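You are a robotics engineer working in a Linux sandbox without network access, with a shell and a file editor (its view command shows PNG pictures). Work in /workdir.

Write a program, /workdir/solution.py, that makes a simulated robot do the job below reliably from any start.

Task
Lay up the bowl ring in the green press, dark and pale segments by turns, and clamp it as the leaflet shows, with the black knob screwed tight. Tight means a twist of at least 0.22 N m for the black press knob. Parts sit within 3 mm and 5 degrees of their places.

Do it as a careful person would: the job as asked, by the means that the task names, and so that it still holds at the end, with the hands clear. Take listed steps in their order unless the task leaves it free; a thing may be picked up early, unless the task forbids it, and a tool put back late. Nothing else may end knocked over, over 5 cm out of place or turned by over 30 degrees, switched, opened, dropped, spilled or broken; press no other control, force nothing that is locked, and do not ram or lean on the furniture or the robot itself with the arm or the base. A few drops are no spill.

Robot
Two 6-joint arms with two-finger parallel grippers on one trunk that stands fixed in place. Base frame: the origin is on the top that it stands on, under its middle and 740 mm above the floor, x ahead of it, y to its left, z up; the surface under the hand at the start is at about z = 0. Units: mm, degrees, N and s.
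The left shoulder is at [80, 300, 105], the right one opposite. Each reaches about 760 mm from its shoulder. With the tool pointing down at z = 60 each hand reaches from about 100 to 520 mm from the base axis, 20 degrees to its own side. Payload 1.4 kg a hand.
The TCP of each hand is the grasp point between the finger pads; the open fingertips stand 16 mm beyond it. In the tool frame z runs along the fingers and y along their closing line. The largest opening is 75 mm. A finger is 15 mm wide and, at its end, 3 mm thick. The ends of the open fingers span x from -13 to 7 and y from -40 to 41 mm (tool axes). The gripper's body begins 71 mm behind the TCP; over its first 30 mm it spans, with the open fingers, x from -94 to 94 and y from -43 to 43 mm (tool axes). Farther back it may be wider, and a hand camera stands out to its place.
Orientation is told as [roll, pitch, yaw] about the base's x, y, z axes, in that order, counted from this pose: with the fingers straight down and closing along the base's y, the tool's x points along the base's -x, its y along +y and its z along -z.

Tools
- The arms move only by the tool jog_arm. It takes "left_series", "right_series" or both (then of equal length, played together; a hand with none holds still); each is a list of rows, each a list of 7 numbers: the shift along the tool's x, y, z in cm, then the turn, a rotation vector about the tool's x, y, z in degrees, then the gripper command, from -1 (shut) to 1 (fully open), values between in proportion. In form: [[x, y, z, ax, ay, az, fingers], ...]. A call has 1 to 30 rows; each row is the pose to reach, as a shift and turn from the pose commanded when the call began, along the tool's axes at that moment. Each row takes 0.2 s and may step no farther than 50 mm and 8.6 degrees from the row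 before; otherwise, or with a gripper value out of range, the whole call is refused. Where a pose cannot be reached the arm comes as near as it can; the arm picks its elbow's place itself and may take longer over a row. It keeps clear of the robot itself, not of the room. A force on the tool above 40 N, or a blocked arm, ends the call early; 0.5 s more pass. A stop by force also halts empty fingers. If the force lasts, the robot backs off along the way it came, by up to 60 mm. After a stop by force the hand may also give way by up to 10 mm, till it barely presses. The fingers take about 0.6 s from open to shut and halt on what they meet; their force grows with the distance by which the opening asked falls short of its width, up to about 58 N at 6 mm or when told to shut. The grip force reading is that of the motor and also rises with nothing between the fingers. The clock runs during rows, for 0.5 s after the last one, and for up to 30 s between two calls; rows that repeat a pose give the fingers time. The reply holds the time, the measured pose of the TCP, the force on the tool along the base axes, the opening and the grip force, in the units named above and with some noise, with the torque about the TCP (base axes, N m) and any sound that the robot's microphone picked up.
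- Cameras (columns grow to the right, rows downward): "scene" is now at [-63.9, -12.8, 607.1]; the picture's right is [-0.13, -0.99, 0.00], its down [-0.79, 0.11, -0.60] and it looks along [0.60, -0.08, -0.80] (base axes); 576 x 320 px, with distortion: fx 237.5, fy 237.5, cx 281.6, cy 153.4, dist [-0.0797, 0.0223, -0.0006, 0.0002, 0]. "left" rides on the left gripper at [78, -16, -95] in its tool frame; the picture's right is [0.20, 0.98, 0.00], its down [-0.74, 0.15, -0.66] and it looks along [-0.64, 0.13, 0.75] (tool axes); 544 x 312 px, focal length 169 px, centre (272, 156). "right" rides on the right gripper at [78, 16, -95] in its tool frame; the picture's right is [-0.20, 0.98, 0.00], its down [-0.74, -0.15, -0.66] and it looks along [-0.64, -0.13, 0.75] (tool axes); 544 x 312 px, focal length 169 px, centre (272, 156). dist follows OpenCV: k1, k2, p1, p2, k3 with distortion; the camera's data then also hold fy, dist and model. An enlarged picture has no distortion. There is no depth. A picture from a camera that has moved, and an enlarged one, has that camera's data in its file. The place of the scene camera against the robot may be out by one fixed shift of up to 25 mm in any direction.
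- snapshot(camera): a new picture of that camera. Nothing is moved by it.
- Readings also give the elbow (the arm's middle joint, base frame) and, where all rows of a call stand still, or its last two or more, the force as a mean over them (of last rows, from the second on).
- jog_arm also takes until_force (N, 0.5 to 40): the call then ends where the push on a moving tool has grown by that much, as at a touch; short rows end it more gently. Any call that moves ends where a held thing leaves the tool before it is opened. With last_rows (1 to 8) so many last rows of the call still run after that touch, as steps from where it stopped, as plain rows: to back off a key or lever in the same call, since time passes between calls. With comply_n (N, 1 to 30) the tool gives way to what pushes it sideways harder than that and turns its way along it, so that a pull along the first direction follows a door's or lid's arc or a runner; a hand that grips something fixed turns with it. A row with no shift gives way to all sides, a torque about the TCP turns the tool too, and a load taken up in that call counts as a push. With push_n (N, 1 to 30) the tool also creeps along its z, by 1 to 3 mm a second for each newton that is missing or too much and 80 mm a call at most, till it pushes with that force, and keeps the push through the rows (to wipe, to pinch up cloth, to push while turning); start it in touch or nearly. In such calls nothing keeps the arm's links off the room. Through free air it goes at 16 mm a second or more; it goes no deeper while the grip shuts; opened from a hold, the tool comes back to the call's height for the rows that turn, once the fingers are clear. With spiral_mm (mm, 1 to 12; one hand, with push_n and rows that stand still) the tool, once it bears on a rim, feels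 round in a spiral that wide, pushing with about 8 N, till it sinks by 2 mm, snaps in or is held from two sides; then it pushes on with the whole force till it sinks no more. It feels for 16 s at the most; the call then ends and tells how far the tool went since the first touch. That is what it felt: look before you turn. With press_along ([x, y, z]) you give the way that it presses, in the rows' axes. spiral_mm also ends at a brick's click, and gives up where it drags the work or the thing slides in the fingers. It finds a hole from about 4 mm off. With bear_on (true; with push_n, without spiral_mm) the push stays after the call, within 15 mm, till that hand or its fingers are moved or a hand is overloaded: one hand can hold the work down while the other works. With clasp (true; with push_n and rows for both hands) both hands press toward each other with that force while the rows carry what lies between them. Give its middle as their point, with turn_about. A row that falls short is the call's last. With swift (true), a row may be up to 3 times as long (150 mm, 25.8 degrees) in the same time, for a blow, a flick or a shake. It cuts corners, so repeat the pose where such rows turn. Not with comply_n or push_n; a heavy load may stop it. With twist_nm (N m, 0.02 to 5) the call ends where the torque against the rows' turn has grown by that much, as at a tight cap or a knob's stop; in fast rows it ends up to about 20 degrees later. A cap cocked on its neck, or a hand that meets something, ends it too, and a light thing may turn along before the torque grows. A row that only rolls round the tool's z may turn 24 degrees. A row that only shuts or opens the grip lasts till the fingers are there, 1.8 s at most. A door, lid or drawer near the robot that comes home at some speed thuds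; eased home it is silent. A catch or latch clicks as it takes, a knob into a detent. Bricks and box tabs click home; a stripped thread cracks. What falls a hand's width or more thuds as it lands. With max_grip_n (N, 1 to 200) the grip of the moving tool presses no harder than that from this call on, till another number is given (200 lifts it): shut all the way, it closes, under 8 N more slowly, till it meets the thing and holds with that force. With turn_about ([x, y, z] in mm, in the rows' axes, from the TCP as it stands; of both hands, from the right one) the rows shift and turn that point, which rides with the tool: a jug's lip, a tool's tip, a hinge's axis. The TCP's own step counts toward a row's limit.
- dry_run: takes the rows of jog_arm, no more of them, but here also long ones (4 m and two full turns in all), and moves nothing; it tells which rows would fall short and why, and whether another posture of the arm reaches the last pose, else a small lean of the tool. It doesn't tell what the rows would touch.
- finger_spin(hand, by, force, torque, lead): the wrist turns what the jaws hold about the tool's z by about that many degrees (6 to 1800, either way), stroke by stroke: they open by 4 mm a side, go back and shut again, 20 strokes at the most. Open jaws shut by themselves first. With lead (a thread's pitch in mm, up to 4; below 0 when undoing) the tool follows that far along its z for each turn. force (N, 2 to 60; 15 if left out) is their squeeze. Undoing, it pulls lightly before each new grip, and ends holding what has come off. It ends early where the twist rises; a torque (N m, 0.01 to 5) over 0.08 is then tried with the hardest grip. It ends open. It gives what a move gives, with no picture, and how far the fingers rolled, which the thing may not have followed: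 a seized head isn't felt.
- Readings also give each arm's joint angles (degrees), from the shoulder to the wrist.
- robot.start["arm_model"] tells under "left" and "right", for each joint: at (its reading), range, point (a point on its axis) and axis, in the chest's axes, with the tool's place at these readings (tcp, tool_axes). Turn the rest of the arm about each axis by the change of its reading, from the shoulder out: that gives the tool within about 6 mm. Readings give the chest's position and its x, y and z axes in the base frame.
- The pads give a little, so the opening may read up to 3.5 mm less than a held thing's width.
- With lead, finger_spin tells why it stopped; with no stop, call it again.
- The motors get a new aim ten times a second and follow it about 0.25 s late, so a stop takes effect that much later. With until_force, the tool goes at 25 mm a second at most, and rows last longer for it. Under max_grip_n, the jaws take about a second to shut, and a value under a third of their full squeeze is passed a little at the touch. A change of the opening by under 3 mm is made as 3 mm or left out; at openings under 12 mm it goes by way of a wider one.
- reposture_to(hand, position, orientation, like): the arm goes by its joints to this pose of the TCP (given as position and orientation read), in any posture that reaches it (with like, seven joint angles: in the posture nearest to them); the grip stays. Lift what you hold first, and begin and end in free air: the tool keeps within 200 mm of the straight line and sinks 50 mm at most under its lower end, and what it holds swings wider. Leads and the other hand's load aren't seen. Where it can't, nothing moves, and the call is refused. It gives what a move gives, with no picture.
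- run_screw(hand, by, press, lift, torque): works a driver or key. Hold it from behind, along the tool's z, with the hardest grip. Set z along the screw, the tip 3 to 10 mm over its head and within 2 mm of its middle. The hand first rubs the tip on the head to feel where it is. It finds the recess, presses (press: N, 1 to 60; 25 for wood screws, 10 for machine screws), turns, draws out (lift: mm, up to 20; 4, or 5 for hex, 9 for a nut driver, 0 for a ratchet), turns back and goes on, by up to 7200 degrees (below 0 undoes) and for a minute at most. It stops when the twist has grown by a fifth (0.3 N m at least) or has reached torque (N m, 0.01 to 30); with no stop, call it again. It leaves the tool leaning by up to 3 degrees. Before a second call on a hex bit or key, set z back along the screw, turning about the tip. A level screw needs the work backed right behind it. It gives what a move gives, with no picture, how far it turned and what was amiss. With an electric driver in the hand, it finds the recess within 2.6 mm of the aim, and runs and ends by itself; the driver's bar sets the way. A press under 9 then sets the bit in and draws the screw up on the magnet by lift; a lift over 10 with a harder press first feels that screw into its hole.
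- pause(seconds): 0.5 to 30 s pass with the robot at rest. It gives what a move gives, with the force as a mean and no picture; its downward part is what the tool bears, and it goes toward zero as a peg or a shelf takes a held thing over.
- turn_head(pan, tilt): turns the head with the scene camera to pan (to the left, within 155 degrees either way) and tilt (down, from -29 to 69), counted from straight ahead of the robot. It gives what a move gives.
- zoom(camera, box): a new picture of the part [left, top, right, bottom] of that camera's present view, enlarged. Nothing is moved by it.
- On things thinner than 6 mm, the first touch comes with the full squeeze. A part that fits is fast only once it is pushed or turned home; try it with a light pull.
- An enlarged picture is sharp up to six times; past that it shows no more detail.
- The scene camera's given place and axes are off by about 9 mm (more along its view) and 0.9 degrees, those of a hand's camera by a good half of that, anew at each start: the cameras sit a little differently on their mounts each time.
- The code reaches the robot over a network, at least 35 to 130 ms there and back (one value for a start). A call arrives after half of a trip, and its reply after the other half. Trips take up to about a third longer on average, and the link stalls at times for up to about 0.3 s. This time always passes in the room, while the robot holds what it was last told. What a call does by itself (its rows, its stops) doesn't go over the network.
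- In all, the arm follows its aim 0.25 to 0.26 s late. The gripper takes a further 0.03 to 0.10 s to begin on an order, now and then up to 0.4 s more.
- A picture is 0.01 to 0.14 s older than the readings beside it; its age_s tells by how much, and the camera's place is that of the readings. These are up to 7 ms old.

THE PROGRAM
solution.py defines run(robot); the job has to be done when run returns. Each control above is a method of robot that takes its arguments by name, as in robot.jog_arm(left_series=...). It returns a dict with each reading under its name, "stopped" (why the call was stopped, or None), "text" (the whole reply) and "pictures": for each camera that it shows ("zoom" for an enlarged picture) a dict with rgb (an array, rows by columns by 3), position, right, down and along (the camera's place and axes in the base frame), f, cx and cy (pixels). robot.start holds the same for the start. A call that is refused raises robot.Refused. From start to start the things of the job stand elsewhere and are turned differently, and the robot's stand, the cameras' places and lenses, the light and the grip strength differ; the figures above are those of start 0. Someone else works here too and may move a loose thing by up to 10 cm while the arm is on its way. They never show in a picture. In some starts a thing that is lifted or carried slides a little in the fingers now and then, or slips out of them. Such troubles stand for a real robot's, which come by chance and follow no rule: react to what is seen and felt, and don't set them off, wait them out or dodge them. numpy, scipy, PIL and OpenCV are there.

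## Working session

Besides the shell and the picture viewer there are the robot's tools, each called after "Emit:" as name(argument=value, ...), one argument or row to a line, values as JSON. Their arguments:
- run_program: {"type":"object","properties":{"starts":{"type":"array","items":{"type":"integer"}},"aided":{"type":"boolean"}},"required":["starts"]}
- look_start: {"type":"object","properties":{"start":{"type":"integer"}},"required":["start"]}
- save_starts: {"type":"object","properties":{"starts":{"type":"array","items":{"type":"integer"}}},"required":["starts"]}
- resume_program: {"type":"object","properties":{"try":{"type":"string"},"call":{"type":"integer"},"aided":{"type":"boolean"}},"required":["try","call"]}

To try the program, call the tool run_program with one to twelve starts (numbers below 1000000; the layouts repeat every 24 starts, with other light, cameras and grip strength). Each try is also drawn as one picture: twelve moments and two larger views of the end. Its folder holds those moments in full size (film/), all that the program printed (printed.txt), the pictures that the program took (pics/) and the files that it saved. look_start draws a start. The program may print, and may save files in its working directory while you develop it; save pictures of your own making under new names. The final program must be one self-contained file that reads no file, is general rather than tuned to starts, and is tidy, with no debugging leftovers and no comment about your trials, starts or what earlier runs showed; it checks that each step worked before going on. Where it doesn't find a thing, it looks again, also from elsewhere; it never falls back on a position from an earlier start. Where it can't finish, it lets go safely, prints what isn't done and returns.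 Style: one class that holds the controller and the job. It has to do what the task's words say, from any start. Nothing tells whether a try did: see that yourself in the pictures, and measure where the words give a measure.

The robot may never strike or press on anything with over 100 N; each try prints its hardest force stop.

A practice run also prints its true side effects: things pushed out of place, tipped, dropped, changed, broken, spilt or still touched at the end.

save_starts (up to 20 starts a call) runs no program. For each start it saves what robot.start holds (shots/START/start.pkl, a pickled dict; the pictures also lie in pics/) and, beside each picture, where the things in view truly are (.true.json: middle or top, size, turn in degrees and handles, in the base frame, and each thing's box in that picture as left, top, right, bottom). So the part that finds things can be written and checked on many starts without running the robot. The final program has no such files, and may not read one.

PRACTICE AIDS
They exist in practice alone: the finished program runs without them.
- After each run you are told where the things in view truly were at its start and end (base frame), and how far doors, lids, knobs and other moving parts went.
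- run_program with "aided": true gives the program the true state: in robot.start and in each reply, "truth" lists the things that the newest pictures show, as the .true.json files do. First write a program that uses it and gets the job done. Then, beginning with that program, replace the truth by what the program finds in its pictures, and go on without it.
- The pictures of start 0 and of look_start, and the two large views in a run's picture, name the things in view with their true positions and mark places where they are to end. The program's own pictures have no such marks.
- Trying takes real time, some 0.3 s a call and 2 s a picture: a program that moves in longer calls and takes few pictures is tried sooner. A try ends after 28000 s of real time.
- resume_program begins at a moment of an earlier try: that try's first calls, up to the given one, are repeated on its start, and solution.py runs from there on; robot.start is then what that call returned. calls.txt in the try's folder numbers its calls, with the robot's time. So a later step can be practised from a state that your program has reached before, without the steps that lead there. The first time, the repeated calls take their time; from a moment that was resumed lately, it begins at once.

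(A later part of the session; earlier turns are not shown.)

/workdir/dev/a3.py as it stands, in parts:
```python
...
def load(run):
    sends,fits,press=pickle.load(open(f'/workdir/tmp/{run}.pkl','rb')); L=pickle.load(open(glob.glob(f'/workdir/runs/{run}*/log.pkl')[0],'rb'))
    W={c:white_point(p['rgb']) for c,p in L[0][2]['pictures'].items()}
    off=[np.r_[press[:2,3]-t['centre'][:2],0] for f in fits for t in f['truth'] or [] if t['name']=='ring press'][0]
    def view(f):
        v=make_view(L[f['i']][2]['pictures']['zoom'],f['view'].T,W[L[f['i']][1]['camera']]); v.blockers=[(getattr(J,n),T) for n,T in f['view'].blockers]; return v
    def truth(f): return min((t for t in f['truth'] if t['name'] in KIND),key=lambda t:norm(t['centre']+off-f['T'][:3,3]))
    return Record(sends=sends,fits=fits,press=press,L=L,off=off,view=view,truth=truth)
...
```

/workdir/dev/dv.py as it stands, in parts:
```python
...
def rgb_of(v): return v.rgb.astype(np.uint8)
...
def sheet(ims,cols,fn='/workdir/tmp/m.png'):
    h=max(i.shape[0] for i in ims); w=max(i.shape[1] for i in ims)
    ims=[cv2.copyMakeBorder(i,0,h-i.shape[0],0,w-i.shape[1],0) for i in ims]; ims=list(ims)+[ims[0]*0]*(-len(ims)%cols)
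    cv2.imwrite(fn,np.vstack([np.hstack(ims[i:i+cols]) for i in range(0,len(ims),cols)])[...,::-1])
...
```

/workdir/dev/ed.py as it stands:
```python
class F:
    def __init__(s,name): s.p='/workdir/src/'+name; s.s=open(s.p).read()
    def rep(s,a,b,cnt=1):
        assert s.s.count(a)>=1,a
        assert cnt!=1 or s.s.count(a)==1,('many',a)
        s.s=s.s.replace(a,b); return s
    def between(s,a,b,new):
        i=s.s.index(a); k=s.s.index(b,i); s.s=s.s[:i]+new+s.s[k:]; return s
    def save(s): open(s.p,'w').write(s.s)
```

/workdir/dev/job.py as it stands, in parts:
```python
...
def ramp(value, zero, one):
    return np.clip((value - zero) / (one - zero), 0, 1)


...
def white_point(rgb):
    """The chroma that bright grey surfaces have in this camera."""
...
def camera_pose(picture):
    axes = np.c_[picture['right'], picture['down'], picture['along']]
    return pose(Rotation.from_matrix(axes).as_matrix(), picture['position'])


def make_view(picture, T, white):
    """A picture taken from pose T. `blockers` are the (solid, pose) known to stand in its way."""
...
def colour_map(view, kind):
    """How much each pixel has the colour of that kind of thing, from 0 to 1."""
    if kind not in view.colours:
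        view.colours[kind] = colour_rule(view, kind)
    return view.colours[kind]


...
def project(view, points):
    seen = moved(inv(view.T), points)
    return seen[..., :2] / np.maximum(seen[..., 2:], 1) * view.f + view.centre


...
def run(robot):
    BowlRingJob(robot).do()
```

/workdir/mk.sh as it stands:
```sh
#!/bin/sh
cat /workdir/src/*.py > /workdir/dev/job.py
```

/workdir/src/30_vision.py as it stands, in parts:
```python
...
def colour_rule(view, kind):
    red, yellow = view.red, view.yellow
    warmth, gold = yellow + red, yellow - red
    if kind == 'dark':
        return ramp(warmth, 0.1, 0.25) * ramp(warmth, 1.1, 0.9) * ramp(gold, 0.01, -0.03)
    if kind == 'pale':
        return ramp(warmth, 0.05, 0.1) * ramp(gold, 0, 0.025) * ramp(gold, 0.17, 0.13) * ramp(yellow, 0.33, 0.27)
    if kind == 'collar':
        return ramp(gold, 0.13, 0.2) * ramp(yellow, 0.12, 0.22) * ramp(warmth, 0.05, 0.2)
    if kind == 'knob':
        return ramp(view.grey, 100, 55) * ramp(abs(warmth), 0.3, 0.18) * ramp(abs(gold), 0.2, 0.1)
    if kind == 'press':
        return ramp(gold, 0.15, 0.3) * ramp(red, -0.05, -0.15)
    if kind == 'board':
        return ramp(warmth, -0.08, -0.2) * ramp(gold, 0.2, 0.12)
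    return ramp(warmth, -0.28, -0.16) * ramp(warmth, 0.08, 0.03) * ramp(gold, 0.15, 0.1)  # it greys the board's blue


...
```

```bash
cd /workdir; cut -c1-220 runs/018_start4/out.txt | sed 's/(\[370.0, -220.0\], -90.0)//'
```

```text
177 lag [ 0.1 -0.9  1.2 -0.9  0.3  2.9] F [3.4, 1.3, 3.2] M [-0.32, 0.18, 0.1] 38.8 ((102.0, 138.0, 0), )
regrip
393 lag [-0.6 -1.   1.4 -0.9 -1.2  2.2] F [5.2, 3.1, 5.1] M [-0.48, 0.48, 0.11] 38.5 ((101.0, -78.0, 0), )
416 lag [ 0.2 -0.9  1.2 -0.9 -0.7  1.7] F [3.4, 0.1, 3.8] M [-0.45, 0.24, 0.12] 38.5 ((101.0, -102.0, 0), )
regrip
632 lag [-0.5 -1.2  1.3 -0.8 -0.7  2.5] F [4.7, 2.5, 2.6] M [-0.38, 0.38, 0.08] 38.5 ((100.0, 43.0, 0), )
654 lag [ 0.3 -1.2  1.1 -0.6 -0.3  2.7] F [3.4, 0.6, 1.7] M [-0.11, -0.06, 0.07] 38.5 ((100.0, 20.0, 0), )
regrip
832 lag [ 0.1 -1.3  0.9 -0.1  0.3  2.8] F [3.8, 0.1, 2.3] M [-0.15, 0.02, 0.08] 38.5 ((99.0, -159.0, 0), )
regrip
1009 lag [ 0.2 -1.1  0.7  0.1  0.5  2.8] F [4.1, 1.9, 1.9] M [-0.2, 0.11, 0.08] 38.5 ((99.0, 22.0, 0), )
regrip
1188 lag [ 0.2 -1.   0.5  0.2  0.6  1.7] F [4.1, 0.9, 1.5] M [-0.13, -0.05, 0.06] 38.5 ((98.0, -158.0, 0), )
regrip
1366 lag [-0.  -1.2  0.9 -0.1  0.5  2.7] F [2.0, 0.9, 0.6] M [-0.16, -0.27, 0.1] 38.5 ((98.0, 24.0, 0), )
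regrip
1550 lag [ 0.3 -1.3  0.8 -0.1  0.6  3.2] F [0.6, 0.1, 0.0] M [-0.04, -0.71, 0.09] 38.5 ((97.0, -163.0, 0), )
regrip
1766 lag [-0.2 -1.3  1.4 -1.  -0.4  2.5] F [4.3, 0.3, 1.9] M [0.08, 0.16, 0.11] 38.5 ((96.0, -19.0, 0), )
1788 lag [ 0.3 -1.2  1.1 -0.6 -0.1  2.8] F [3.2, 2.0, 1.3] M [-0.25, 0.02, 0.12] 38.5 ((96.0, -42.0, 0), )
regrip
1808 lag [ 0.2  1.1 -0.9  0.1  0.1  3. ] F [-3.0, 1.1, -0.2] M [-0.33, 0.0, 0.03] 38.5 ((96.0, -63.0, 0), )
1839 lag [-0.5  0.9 -0.8  0.4 -0.   2.4] F [-2.9, 0.3, 0.0] M [-0.04, 0.35, 0.1] 38.5 ((96.0, -94.0, 0), )
1868 lag [-0.6  0.9 -0.8  0.5 -0.1  2.8] F [-3.5, 0.1, -0.7] M [-0.02, 0.05, 0.09] 38.5 ((96.0, -123.0, 0), )
1898 lag [-0.6  0.7 -0.8  0.5 -0.2  2.7] F [-3.0, 0.8, 0.2] M [-0.21, 0.21, 0.08] 38.5 ((96.0, -153.0, 0), )
1928 lag [-0.6 -1.4  1.4  0.4 -0.4  2.7] F [4.1, 1.8, 2.0] M [-0.09, -0.27, 0.04] 38.5 ((96.0, 177.0, 0), )
1959 lag [-0.5 -1.3  1.4 -0.6 -0.5  2.6] F [5.2, 1.5, 1.7] M [-0.04, 0.15, 0.07] 38.5 ((96.0, 147.0, 0), )
1989 lag [-0.4 -1.3  1.3 -0.8 -0.5  2.7] F [5.7, 0.8, 3.2] M [-0.33, 0.4, 0.1] 38.5 ((95.0, 117.0, 0), )
2019 lag [-0.3 -1.2  1.1 -0.7 -0.4  3. ] F [3.9, 3.0, 2.0] M [-0.54, -0.03, 0.09] 38.5 ((95.0, 87.0, 0), )
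2026 lag [ 0.4 -1.2  1.1 -0.6 -0.4  3.1] F [2.5, 0.7, 0.7] M [-0.24, -0.5, 0.08] 38.5 ((95.0, 79.0, 0), )
regrip
2047 lag [ 0.3  1.1 -0.9  0.3  0.3  2.3] F [-2.9, -1.1, 0.3] M [-0.32, 0.02, 0.07] 38.5 ((95.0, 57.0, 0), )
2076 lag [-0.5  1.1 -1.   0.6 -0.   2.5] F [-1.4, -0.2, -0.1] M [-0.08, 0.54, 0.09] 38.5 ((95.0, 28.0, 0), )
2106 lag [-0.6  1.1 -1.   0.7 -0.1  3. ] F [-2.1, 0.7, -0.4] M [-0.16, 0.2, 0.09] 38.5 ((95.0, -1.0, 0), )
2135 lag [-0.6  1.  -0.9  0.6 -0.2  3.1] F [-2.6, -0.1, 0.4] M [-0.16, 0.33, 0.15] 38.5 ((95.0, -31.0, 0), )
2144 lag [-0.6  0.9 -0.8  0.8 -0.2  2.4] F [-2.0, 0.3, -0.6] M [-0.26, 0.32, 0.16] 38.5 ((95.0, -39.0, 0), )
2151 lag [-0.6  0.9 -0.8  0.9 -0.3  2.9] F [-1.8, 0.9, 0.1] M [-0.3, 0.23, 0.19] 38.5 ((95.0, -46.0, 0), )
2158 lag [-0.7  0.8 -0.7  0.8 -0.4  3.1] F [-3.4, -0.7, -0.3] M [-0.02, -0.33, 0.23] 38.5 ((95.0, -54.0, 0), )
2165 lag [-0.6  0.8  1.4  0.6 -0.4  3.3] F [1.1, 0.3, 5.3] M [0.05, -0.46, 0.24] 38.5 ((95.0, -61.0, 0), )
2173 lag [-0.6 -1.1  1.1 -0.6 -0.4  2.7] F [6.8, 1.7, 4.1] M [-0.35, 0.53, 0.35] 38.5 ((95.0, -69.0, 0), )
2180 lag [-0.7 -1.1  1.1 -0.3 -0.6  3.7] F [7.0, 1.6, 3.5] M [-0.27, 0.51, 0.37] 38.5 ((95.0, -75.0, 0), )
2187 lag [-0.8 -1.   1.  -0.3 -0.7  4.1] F [5.8, 0.0, 4.2] M [-0.17, 0.33, 0.46] 38.5 ((95.0, -82.0, 0), )
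2194 lag [-0.9 -1.2  1.3 -0.2 -0.8  4.8] F [5.8, 1.7, 3.2] M [-0.34, 0.25, 0.56] 38.5 ((95.0, -89.0, 0), )
2201 lag [-0.8 -1.1  1.1 -0.2 -0.8  5. ] F [6.9, 1.3, 3.7] M [-0.48, 0.6, 0.75] 38.5 ((95.0, -96.0, 0), )
2207 lag [-0.9 -1.   1.   0.1 -0.9  6.2] F [7.3, 2.4, 3.7] M [-0.49, 0.59, 0.9] 38.5 ((95.0, -102.0, 0), )
2213 lag [-0.9 -1.3  1.4 -0.1 -1.   7.4] F [6.1, 2.3, 3.6] M [-0.5, 0.42, 0.99] 38.5 ((95.0, -109.0, 0), )
2220 lag [-0.9 -1.2  1.2  0.2 -1.   8. ] F [7.1, -0.2, 4.2] M [-0.32, 0.67, 1.2] 38.5 ((95.0, -115.0, 0), )
2227 lag [-0.8 -1.3  1.3  0.5 -1.3  9.1] F [6.5, -1.1, 3.3] M [-0.12, 0.69, 1.36] 38.8 ((95.0, -121.0, 0), )
2233 lag [-1.  -1.5  1.6  0.2 -1.4 10.3] F [6.7, -2.1, 2.4] M [-0.14, 0.5, 1.56] 38.8 ((95.0, -127.0, 0), )
2239 lag [-0.9 -1.4  1.4  0.7 -1.5 11.3] F [7.0, -2.0, 2.3] M [-0.18, 0.27, 1.64] 39.2 ((95.0, -132.0, 0), )
2247 lag [-0.9 -1.4  1.3  0.5 -0.9 11. ] F [5.5, 1.2, 0.7] M [-0.25, 0.22, 1.61] 41.0 ((95.0, -132.0, 0), )
2255 lag [-0.2 -1.3  1.1  0.9 -0.7 11. ] F [4.9, -0.1, 1.8] M [-0.25, 0.11, 1.48] 42.0 ((95.0, -132.0, 0), )
regrip
2255 lag [ 0.2 -0.2  1.2 -1.1  1.   0.1] F [2.7, 1.0, 3.3] M [0.04, 0.0, 0.14] 42.0 ((95.0, -133.0, 0), )
2255 lag [ 0.   1.3 -1.6  0.4  0.6  7.3] F [-6.2, -2.8, 0.7] M [0.15, -0.46, 1.13] 42.0 ((95.0, -133.0, 0), )
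2262 lag [-0.9  0.8 -1.2 -0.4 -0.4  8.3] F [-4.6, -2.3, 0.0] M [0.05, -0.09, 1.0] 42.5 ((95.0, -133.0, 0), )
2270 lag [-0.9  0.8 -1.2 -0.7 -0.6  7.7] F [-3.8, -2.2, 0.1] M [0.04, 0.09, 0.95] 42.5 ((95.0, -133.0, 0), )
2277 lag [-0.8  1.  -1.5 -0.6 -0.7  8. ] F [-5.3, -2.0, -0.1] M [0.07, -0.03, 1.01] 41.8 ((95.0, -133.0, 0), )
2291 lag [-0.3  0.6 -1.2 -1.5 -0.7  2.2] F [-4.7, -1.4, 0.3] M [-0.04, 0.28, 0.14] 39.0 ((95.0, -133.0, 0), )
2294 lag [-0.8  0.8 -1.4 -1.1 -0.7  6.3] F [-4.7, -1.6, -0.7] M [0.0, 0.18, 0.84] 38.5 ((95.0, -133.0, 0), )
2298 lag [-1.1  0.8 -1.4 -1.7 -0.7  9.1] F [-7.9, -2.7, -0.1] M [0.11, -0.36, 1.34] 38.5 ((95.0, -133.0, 0), )
2304 lag [-1.4  0.6 -1.2 -2.  -0.7 10.7] F [-5.6, -2.9, -1.7] M [0.07, 0.14, 1.04] 39.0 ((95.0, -137.0, 0), ([371.0, -219.0], -93.0))
2309 lag [-1.9  0.5 -1.  -1.4 -0.6 12.1] F [-3.7, -0.3, 0.4] M [0.09, -0.21, 1.8] 39.0 ((95.0, -141.0, 0), ([372.0, -218.0], -95.0))
2309 lag [-0.2  0.  -0.  -0.2 -0.1  0.1] F [-0.7, -0.3, -0.2] M [0.13, -0.01, 0.09] 39.0 ((95.0, -141.0, 0), ([372.0, -218.0], -95.0))
pure 0 [ 0.  0. -0. -0. -0. -0.] 2309 lag [-0. -0.  0.  0.  0.  0.] F [0.6, -0.2, -0.3] M [0.29, 0.05, 0.04] 39.0 ((95.0, -141.0, 0), ([372.0, -218.0], -95.0))
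pure 2 [-0.  0. -0. -0. -0.  0.] 2309 lag [ 0. -0.  0.  0.  0.  2.] F [1.2, -0.8, 0.5] M [0.02, 0.01, 0.29] 39.0 ((95.0, -141.0, 0), ([372.0, -218.0], -95.0))
pure 4 [-0.1  0.  -0.  -0.  -0.1  0.1] 2309 lag [ 0.1 -0.   0.   0.   0.1  3.9] F [-0.3, -0.2, -0.7] M [-0.19, -0.05, 0.52] 39.0 ((95.0, -141.0, 0), ([372.0, -218.0], -95.0))
pure 6 [-0.   0.  -0.   0.1  0.   0.3] 2309 lag [ 0.  -0.   0.  -0.1 -0.   5.7] F [-0.6, -1.5, 0.6] M [0.05, -0.05, 0.79] 39.0 ((95.0, -141.0, 0), ([372.0, -218.0], -95.0))
pure 8 [-0.  -0.   0.  -0.1  0.   0.6] 2309 lag [ 0.   0.  -0.   0.1 -0.   7.4] F [2.0, -2.1, 0.1] M [0.57, 0.1, 0.95] 39.0 ((95.0, -142.0, 0), ([372.0, -218.0], -95.0))
pure 10 [ 0.   0.   0.  -0.1  0.1  1. ] 2309 lag [-0.  -0.  -0.   0.1 -0.1  9. ] F [1.5, -4.0, 1.2] M [0.61, 0.09, 1.18] 39.0 ((95.0, -142.0, 0), ([372.0, -218.0], -95.0))
pure 12 [ 0.  -0.   0.  -0.1  0.2  1.5] 2309 lag [-0.   0.  -0.   0.1 -0.2 10.5] F [1.2, -4.1, 0.2] M [0.71, 0.04, 1.46] 39.0 ((95.0, -142.0, 0), ([372.0, -218.0], -95.0))
2309 lag [ 0.  -0.   0.   0.  -0.   0.3] F [-0.1, -0.9, 0.3] M [0.15, 0.01, 0.1] 39.0 ((95.0, -142.0, 0), ([372.0, -218.0], -95.0))
pressed 0 [-0.   1.  -0.9  0.9 -0.  -0.3] 2309 lag [ 0.   3.3  0.9 -0.9  0.   0.3] F [-2.4, 0.2, 9.6] M [0.14, -0.32, 0.12] 39.0 ((95.0, -142.0, 0), ([372.0, -218.0], -95.0))
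pressed 4 [ 0.   1.2 -1.1  1.1  0.  -0.1] 2309 lag [-0.   3.1  1.1 -1.1 -0.   4.1] F [-3.0, -2.5, 9.8] M [0.47, -0.23, 0.5] 39.0 ((95.0, -142.0, 0), ([372.0, -218.0], -95.0))
pressed 8 [-0.1  1.2 -1.1  1.1  0.   0.3] 2309 lag [ 0.1  3.1  1.1 -1.1 -0.   7.7] F [0.1, -2.9, 9.2] M [0.64, -0.12, 1.0] 39.0 ((95.0, -143.0, 0), ([372.0, -218.0], -95.0))
pressed 12 [-0.1  1.2 -1.2  1.1  0.1  1. ] 2309 lag [ 0.1  3.1  1.2 -1.1 -0.1 11. ] F [-2.3, -4.4, 8.6] M [0.6, -0.2, 1.61] 39.0 ((95.0, -143.0, 0), ([372.0, -218.0], -95.0))
pressed 16 [ 0.1  1.3 -1.2  1.2  0.7  4.2] 2309 lag [-0.1  3.   1.2 -1.2 -0.7 11.8] F [-1.5, -5.1, 9.3] M [0.72, -0.14, 1.56] 39.5 ((95.0, -143.0, 0), ([372.0, -218.0], -95.0))
2309 lag [-0.1  0.2  0.1 -0.1 -0.2  0.3] F [0.3, -0.1, 0.6] M [0.22, 0.05, 0.13] 39.5 ((95.0, -144.0, 0), ([372.0, -218.0], -95.0))
((95.0, -144.0, 0), ([372.0, -218.0], -95.0))
```

```bash
cd /workdir
cd dev && cat > v3.py <<'E'
from dv import *
L=pickle.load(open('/workdir/runs/014_start12/log.pkl','rb'))
ims=[]
for i in range(375,len(L)):
    n,k,r=L[i]; print(i,n,k.get('camera'),r.get('right_position'),r.get('left_position'),end='; ')
    if n=='zoom' and (k['camera']=='right' or len(ims)<4): ims.append(r['pictures']['zoom']['rgb'])
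sheet(ims[:1]+ims[2:3]+ims[4:],2)
E
python3 v3.py
```

```text
375 jog_arm None [317.2, -214.6, 154.5] [198.9, 541.3, 255.8]; 376 jog_arm None [199.3, -535.1, 253.5] [198.9, 541.3, 255.8]; 377 zoom scene None None; 378 zoom scene None None; 379 zoom scene None None; 380 zoom scene None None; 381 jog_arm None [189.1, -563.0, 125.4] [198.9, 541.3, 255.8]; 382 zoom right None None; 383 jog_arm None [198.3, -536.0, 244.9] [198.9, 541.3, 255.8]; 384 jog_arm None [197.3, -537.6, 246.6] [278.8, -75.4, 141.9]; 385 jog_arm None [197.3, -537.6, 246.8] [278.9, -75.4, 142.0]; 386 zoom left None None; 387 jog_arm None [197.4, -537.6, 246.9] [267.5, -118.4, 117.1]; 388 zoom left None None; 389 jog_arm None [197.6, -537.6, 247.4] [277.2, -103.6, 115.4]; 390 zoom left None None; 391 jog_arm None [197.9, -537.8, 247.8] [225.5, -182.9, 129.6]; 392 zoom left None None; 393 jog_arm None [198.1, -537.8, 248.3] [227.3, 140.4, 133.4]; 394 zoom left None None; 395 jog_arm None [198.0, -537.9, 248.6] [197.4, 529.6, 250.4]; 396 jog_arm None [182.5, -362.7, 128.9] [196.4, 531.2, 250.1]; 397 zoom right None None; 398 jog_arm None [215.9, -131.5, 140.8] [196.5, 531.2, 251.0]; 399 zoom right None None; 400 jog_arm None [409.0, -562.7, 135.2] [196.6, 531.6, 251.5]; 401 zoom right None None; 402 jog_arm None [206.7, -541.1, 249.7] [196.6, 532.2, 251.8]; 403 jog_arm None [202.5, -540.4, 250.2] [429.8, 140.9, 128.4]; 404 zoom left None None; 
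```

View /workdir/tmp/m.png

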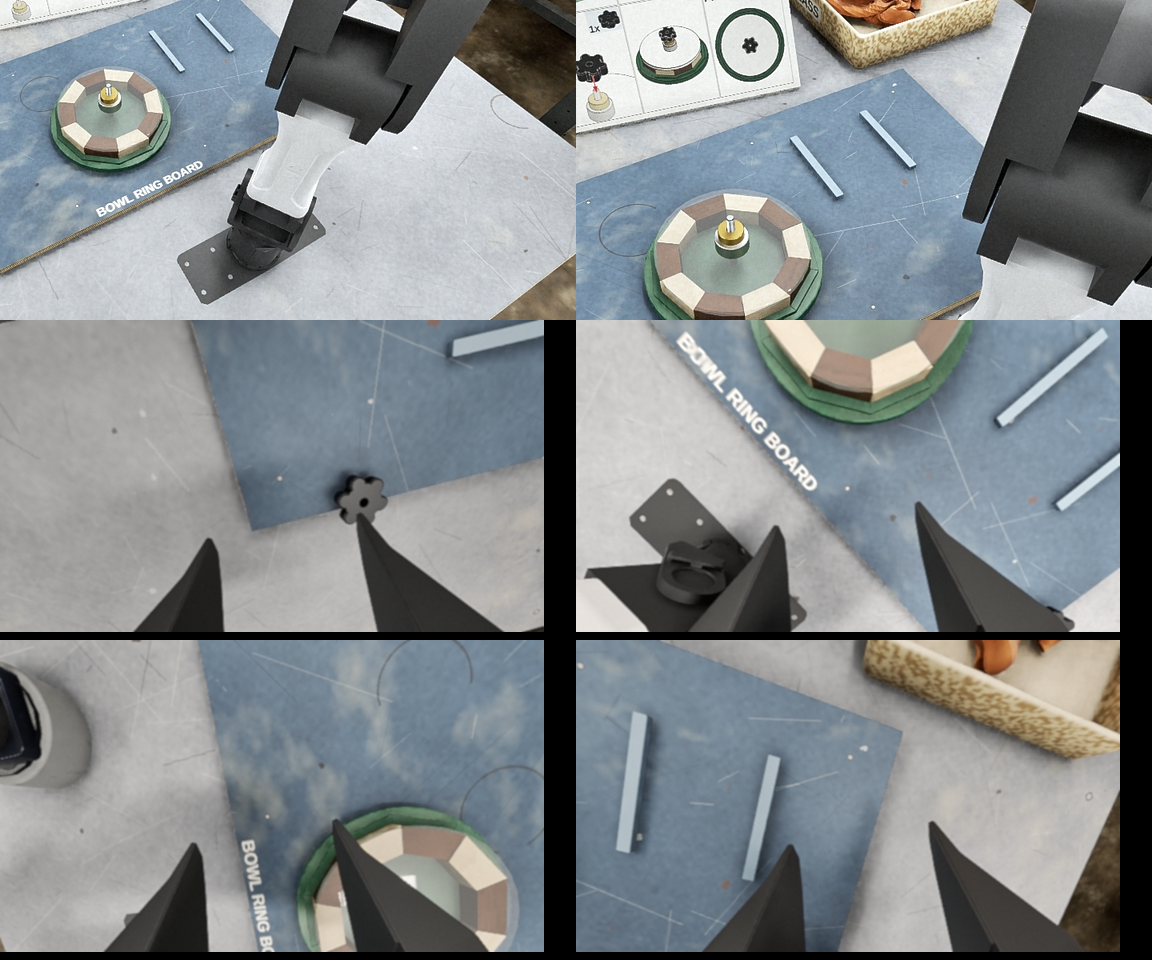

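```bash
cd /workdir/dev && cat > v4.py <<'E'
from dv import *
import glob
ims=[];rows=[]
def use(L,run):
    W={c:white_point(p['rgb']) for c,p in L[0][2]['pictures'].items()}; n=0
    for i,e in enumerate(L):
        nm,k,r=e[:3]
        if nm!='zoom': continue
        t=[t for t in r.get('truth') or [] if 'knob' in t['name']]
        if not t or t[0]['centre'][2]>45: continue
        p=r['pictures']['zoom']; v=make_view(p,camera_pose(p),W[k['camera']]); c=np.array(t[0]['centre']); px=project(v,c[None])[0]
        if (px<20).any() or (px>v.size-20).any(): continue
        rr=55*v.f/norm(c-v.T[:3,3]); kk=45/rr
        img=cv2.warpAffine(rgb_of(v),np.array([[kk,0,45-kk*px[0]],[0,kk,45-kk*px[1]]]),(90,90),flags=cv2.INTER_AREA)
        cm=cv2.warpAffine(colour_map(v,'knob').astype(np.float32),np.array([[kk,0,45-kk*px[0]],[0,kk,45-kk*px[1]]]),(90,90))
        cv2.putText(img,f'{run[4:].replace("start","")}{k["camera"][0]} {np.median(v.grey):.0f}',(1,9),0,.33,(255,255,0),1)
        n+=1
        if n<=7: ims.append(np.hstack([img,np.dstack([(cm*255).astype(np.uint8)]*3)]))
for f in sorted(glob.glob('/workdir/runs/007*/log.pkl'))+sorted(glob.glob('/workdir/runs/01[34]*/log.pkl')):
    use(pickle.load(open(f,'rb')),f.split('/')[-2])
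print(len(ims)); sheet(ims[:84],7)
E
python3 v4.py
```

```text
84
```

View /workdir/tmp/m.png

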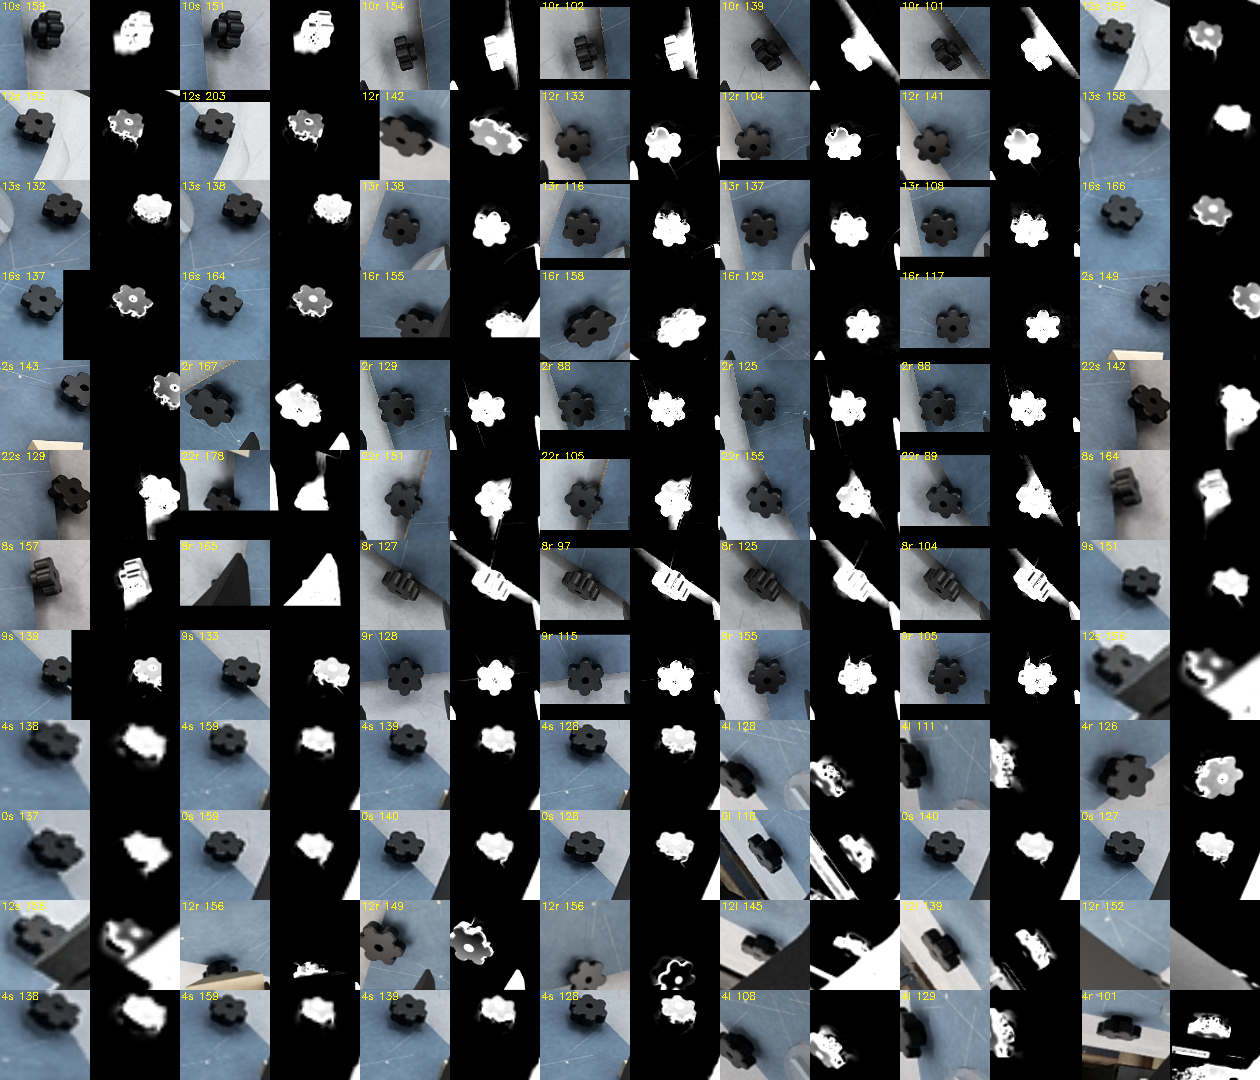

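```bash
cd /workdir/dev && python3 - <<'E'
from ed import F
f=F('30_vision.py')
f.rep('''        return ramp(view.grey, 100, 55) * ramp(abs(warmth), 0.3, 0.18) * ramp(abs(gold), 0.2, 0.1)
''','''        neutral = ramp(abs(warmth), 0.3, 0.18) * ramp(abs(gold), 0.2, 0.1)
        width = int(20 * view.f * max(-view.T[2, 2], 0.4) / view.T[2, 3]) | 1
        black = neutral * ramp(view.grey, 100, 55)  # a sheen may grey its top, but not its rim and bore
        return np.minimum(cv2.morphologyEx(black, cv2.MORPH_CLOSE, np.ones((width, width))), neutral * ramp(view.grey, 150, 120))
''').save()
E
cd .. && ./mk.sh && cd dev && sed -i 's/sheet(ims\[:84\],7)/sheet(ims[:21]+ims[-21:],7)/' v4.py && python3 v4.py
```

```text
84
```

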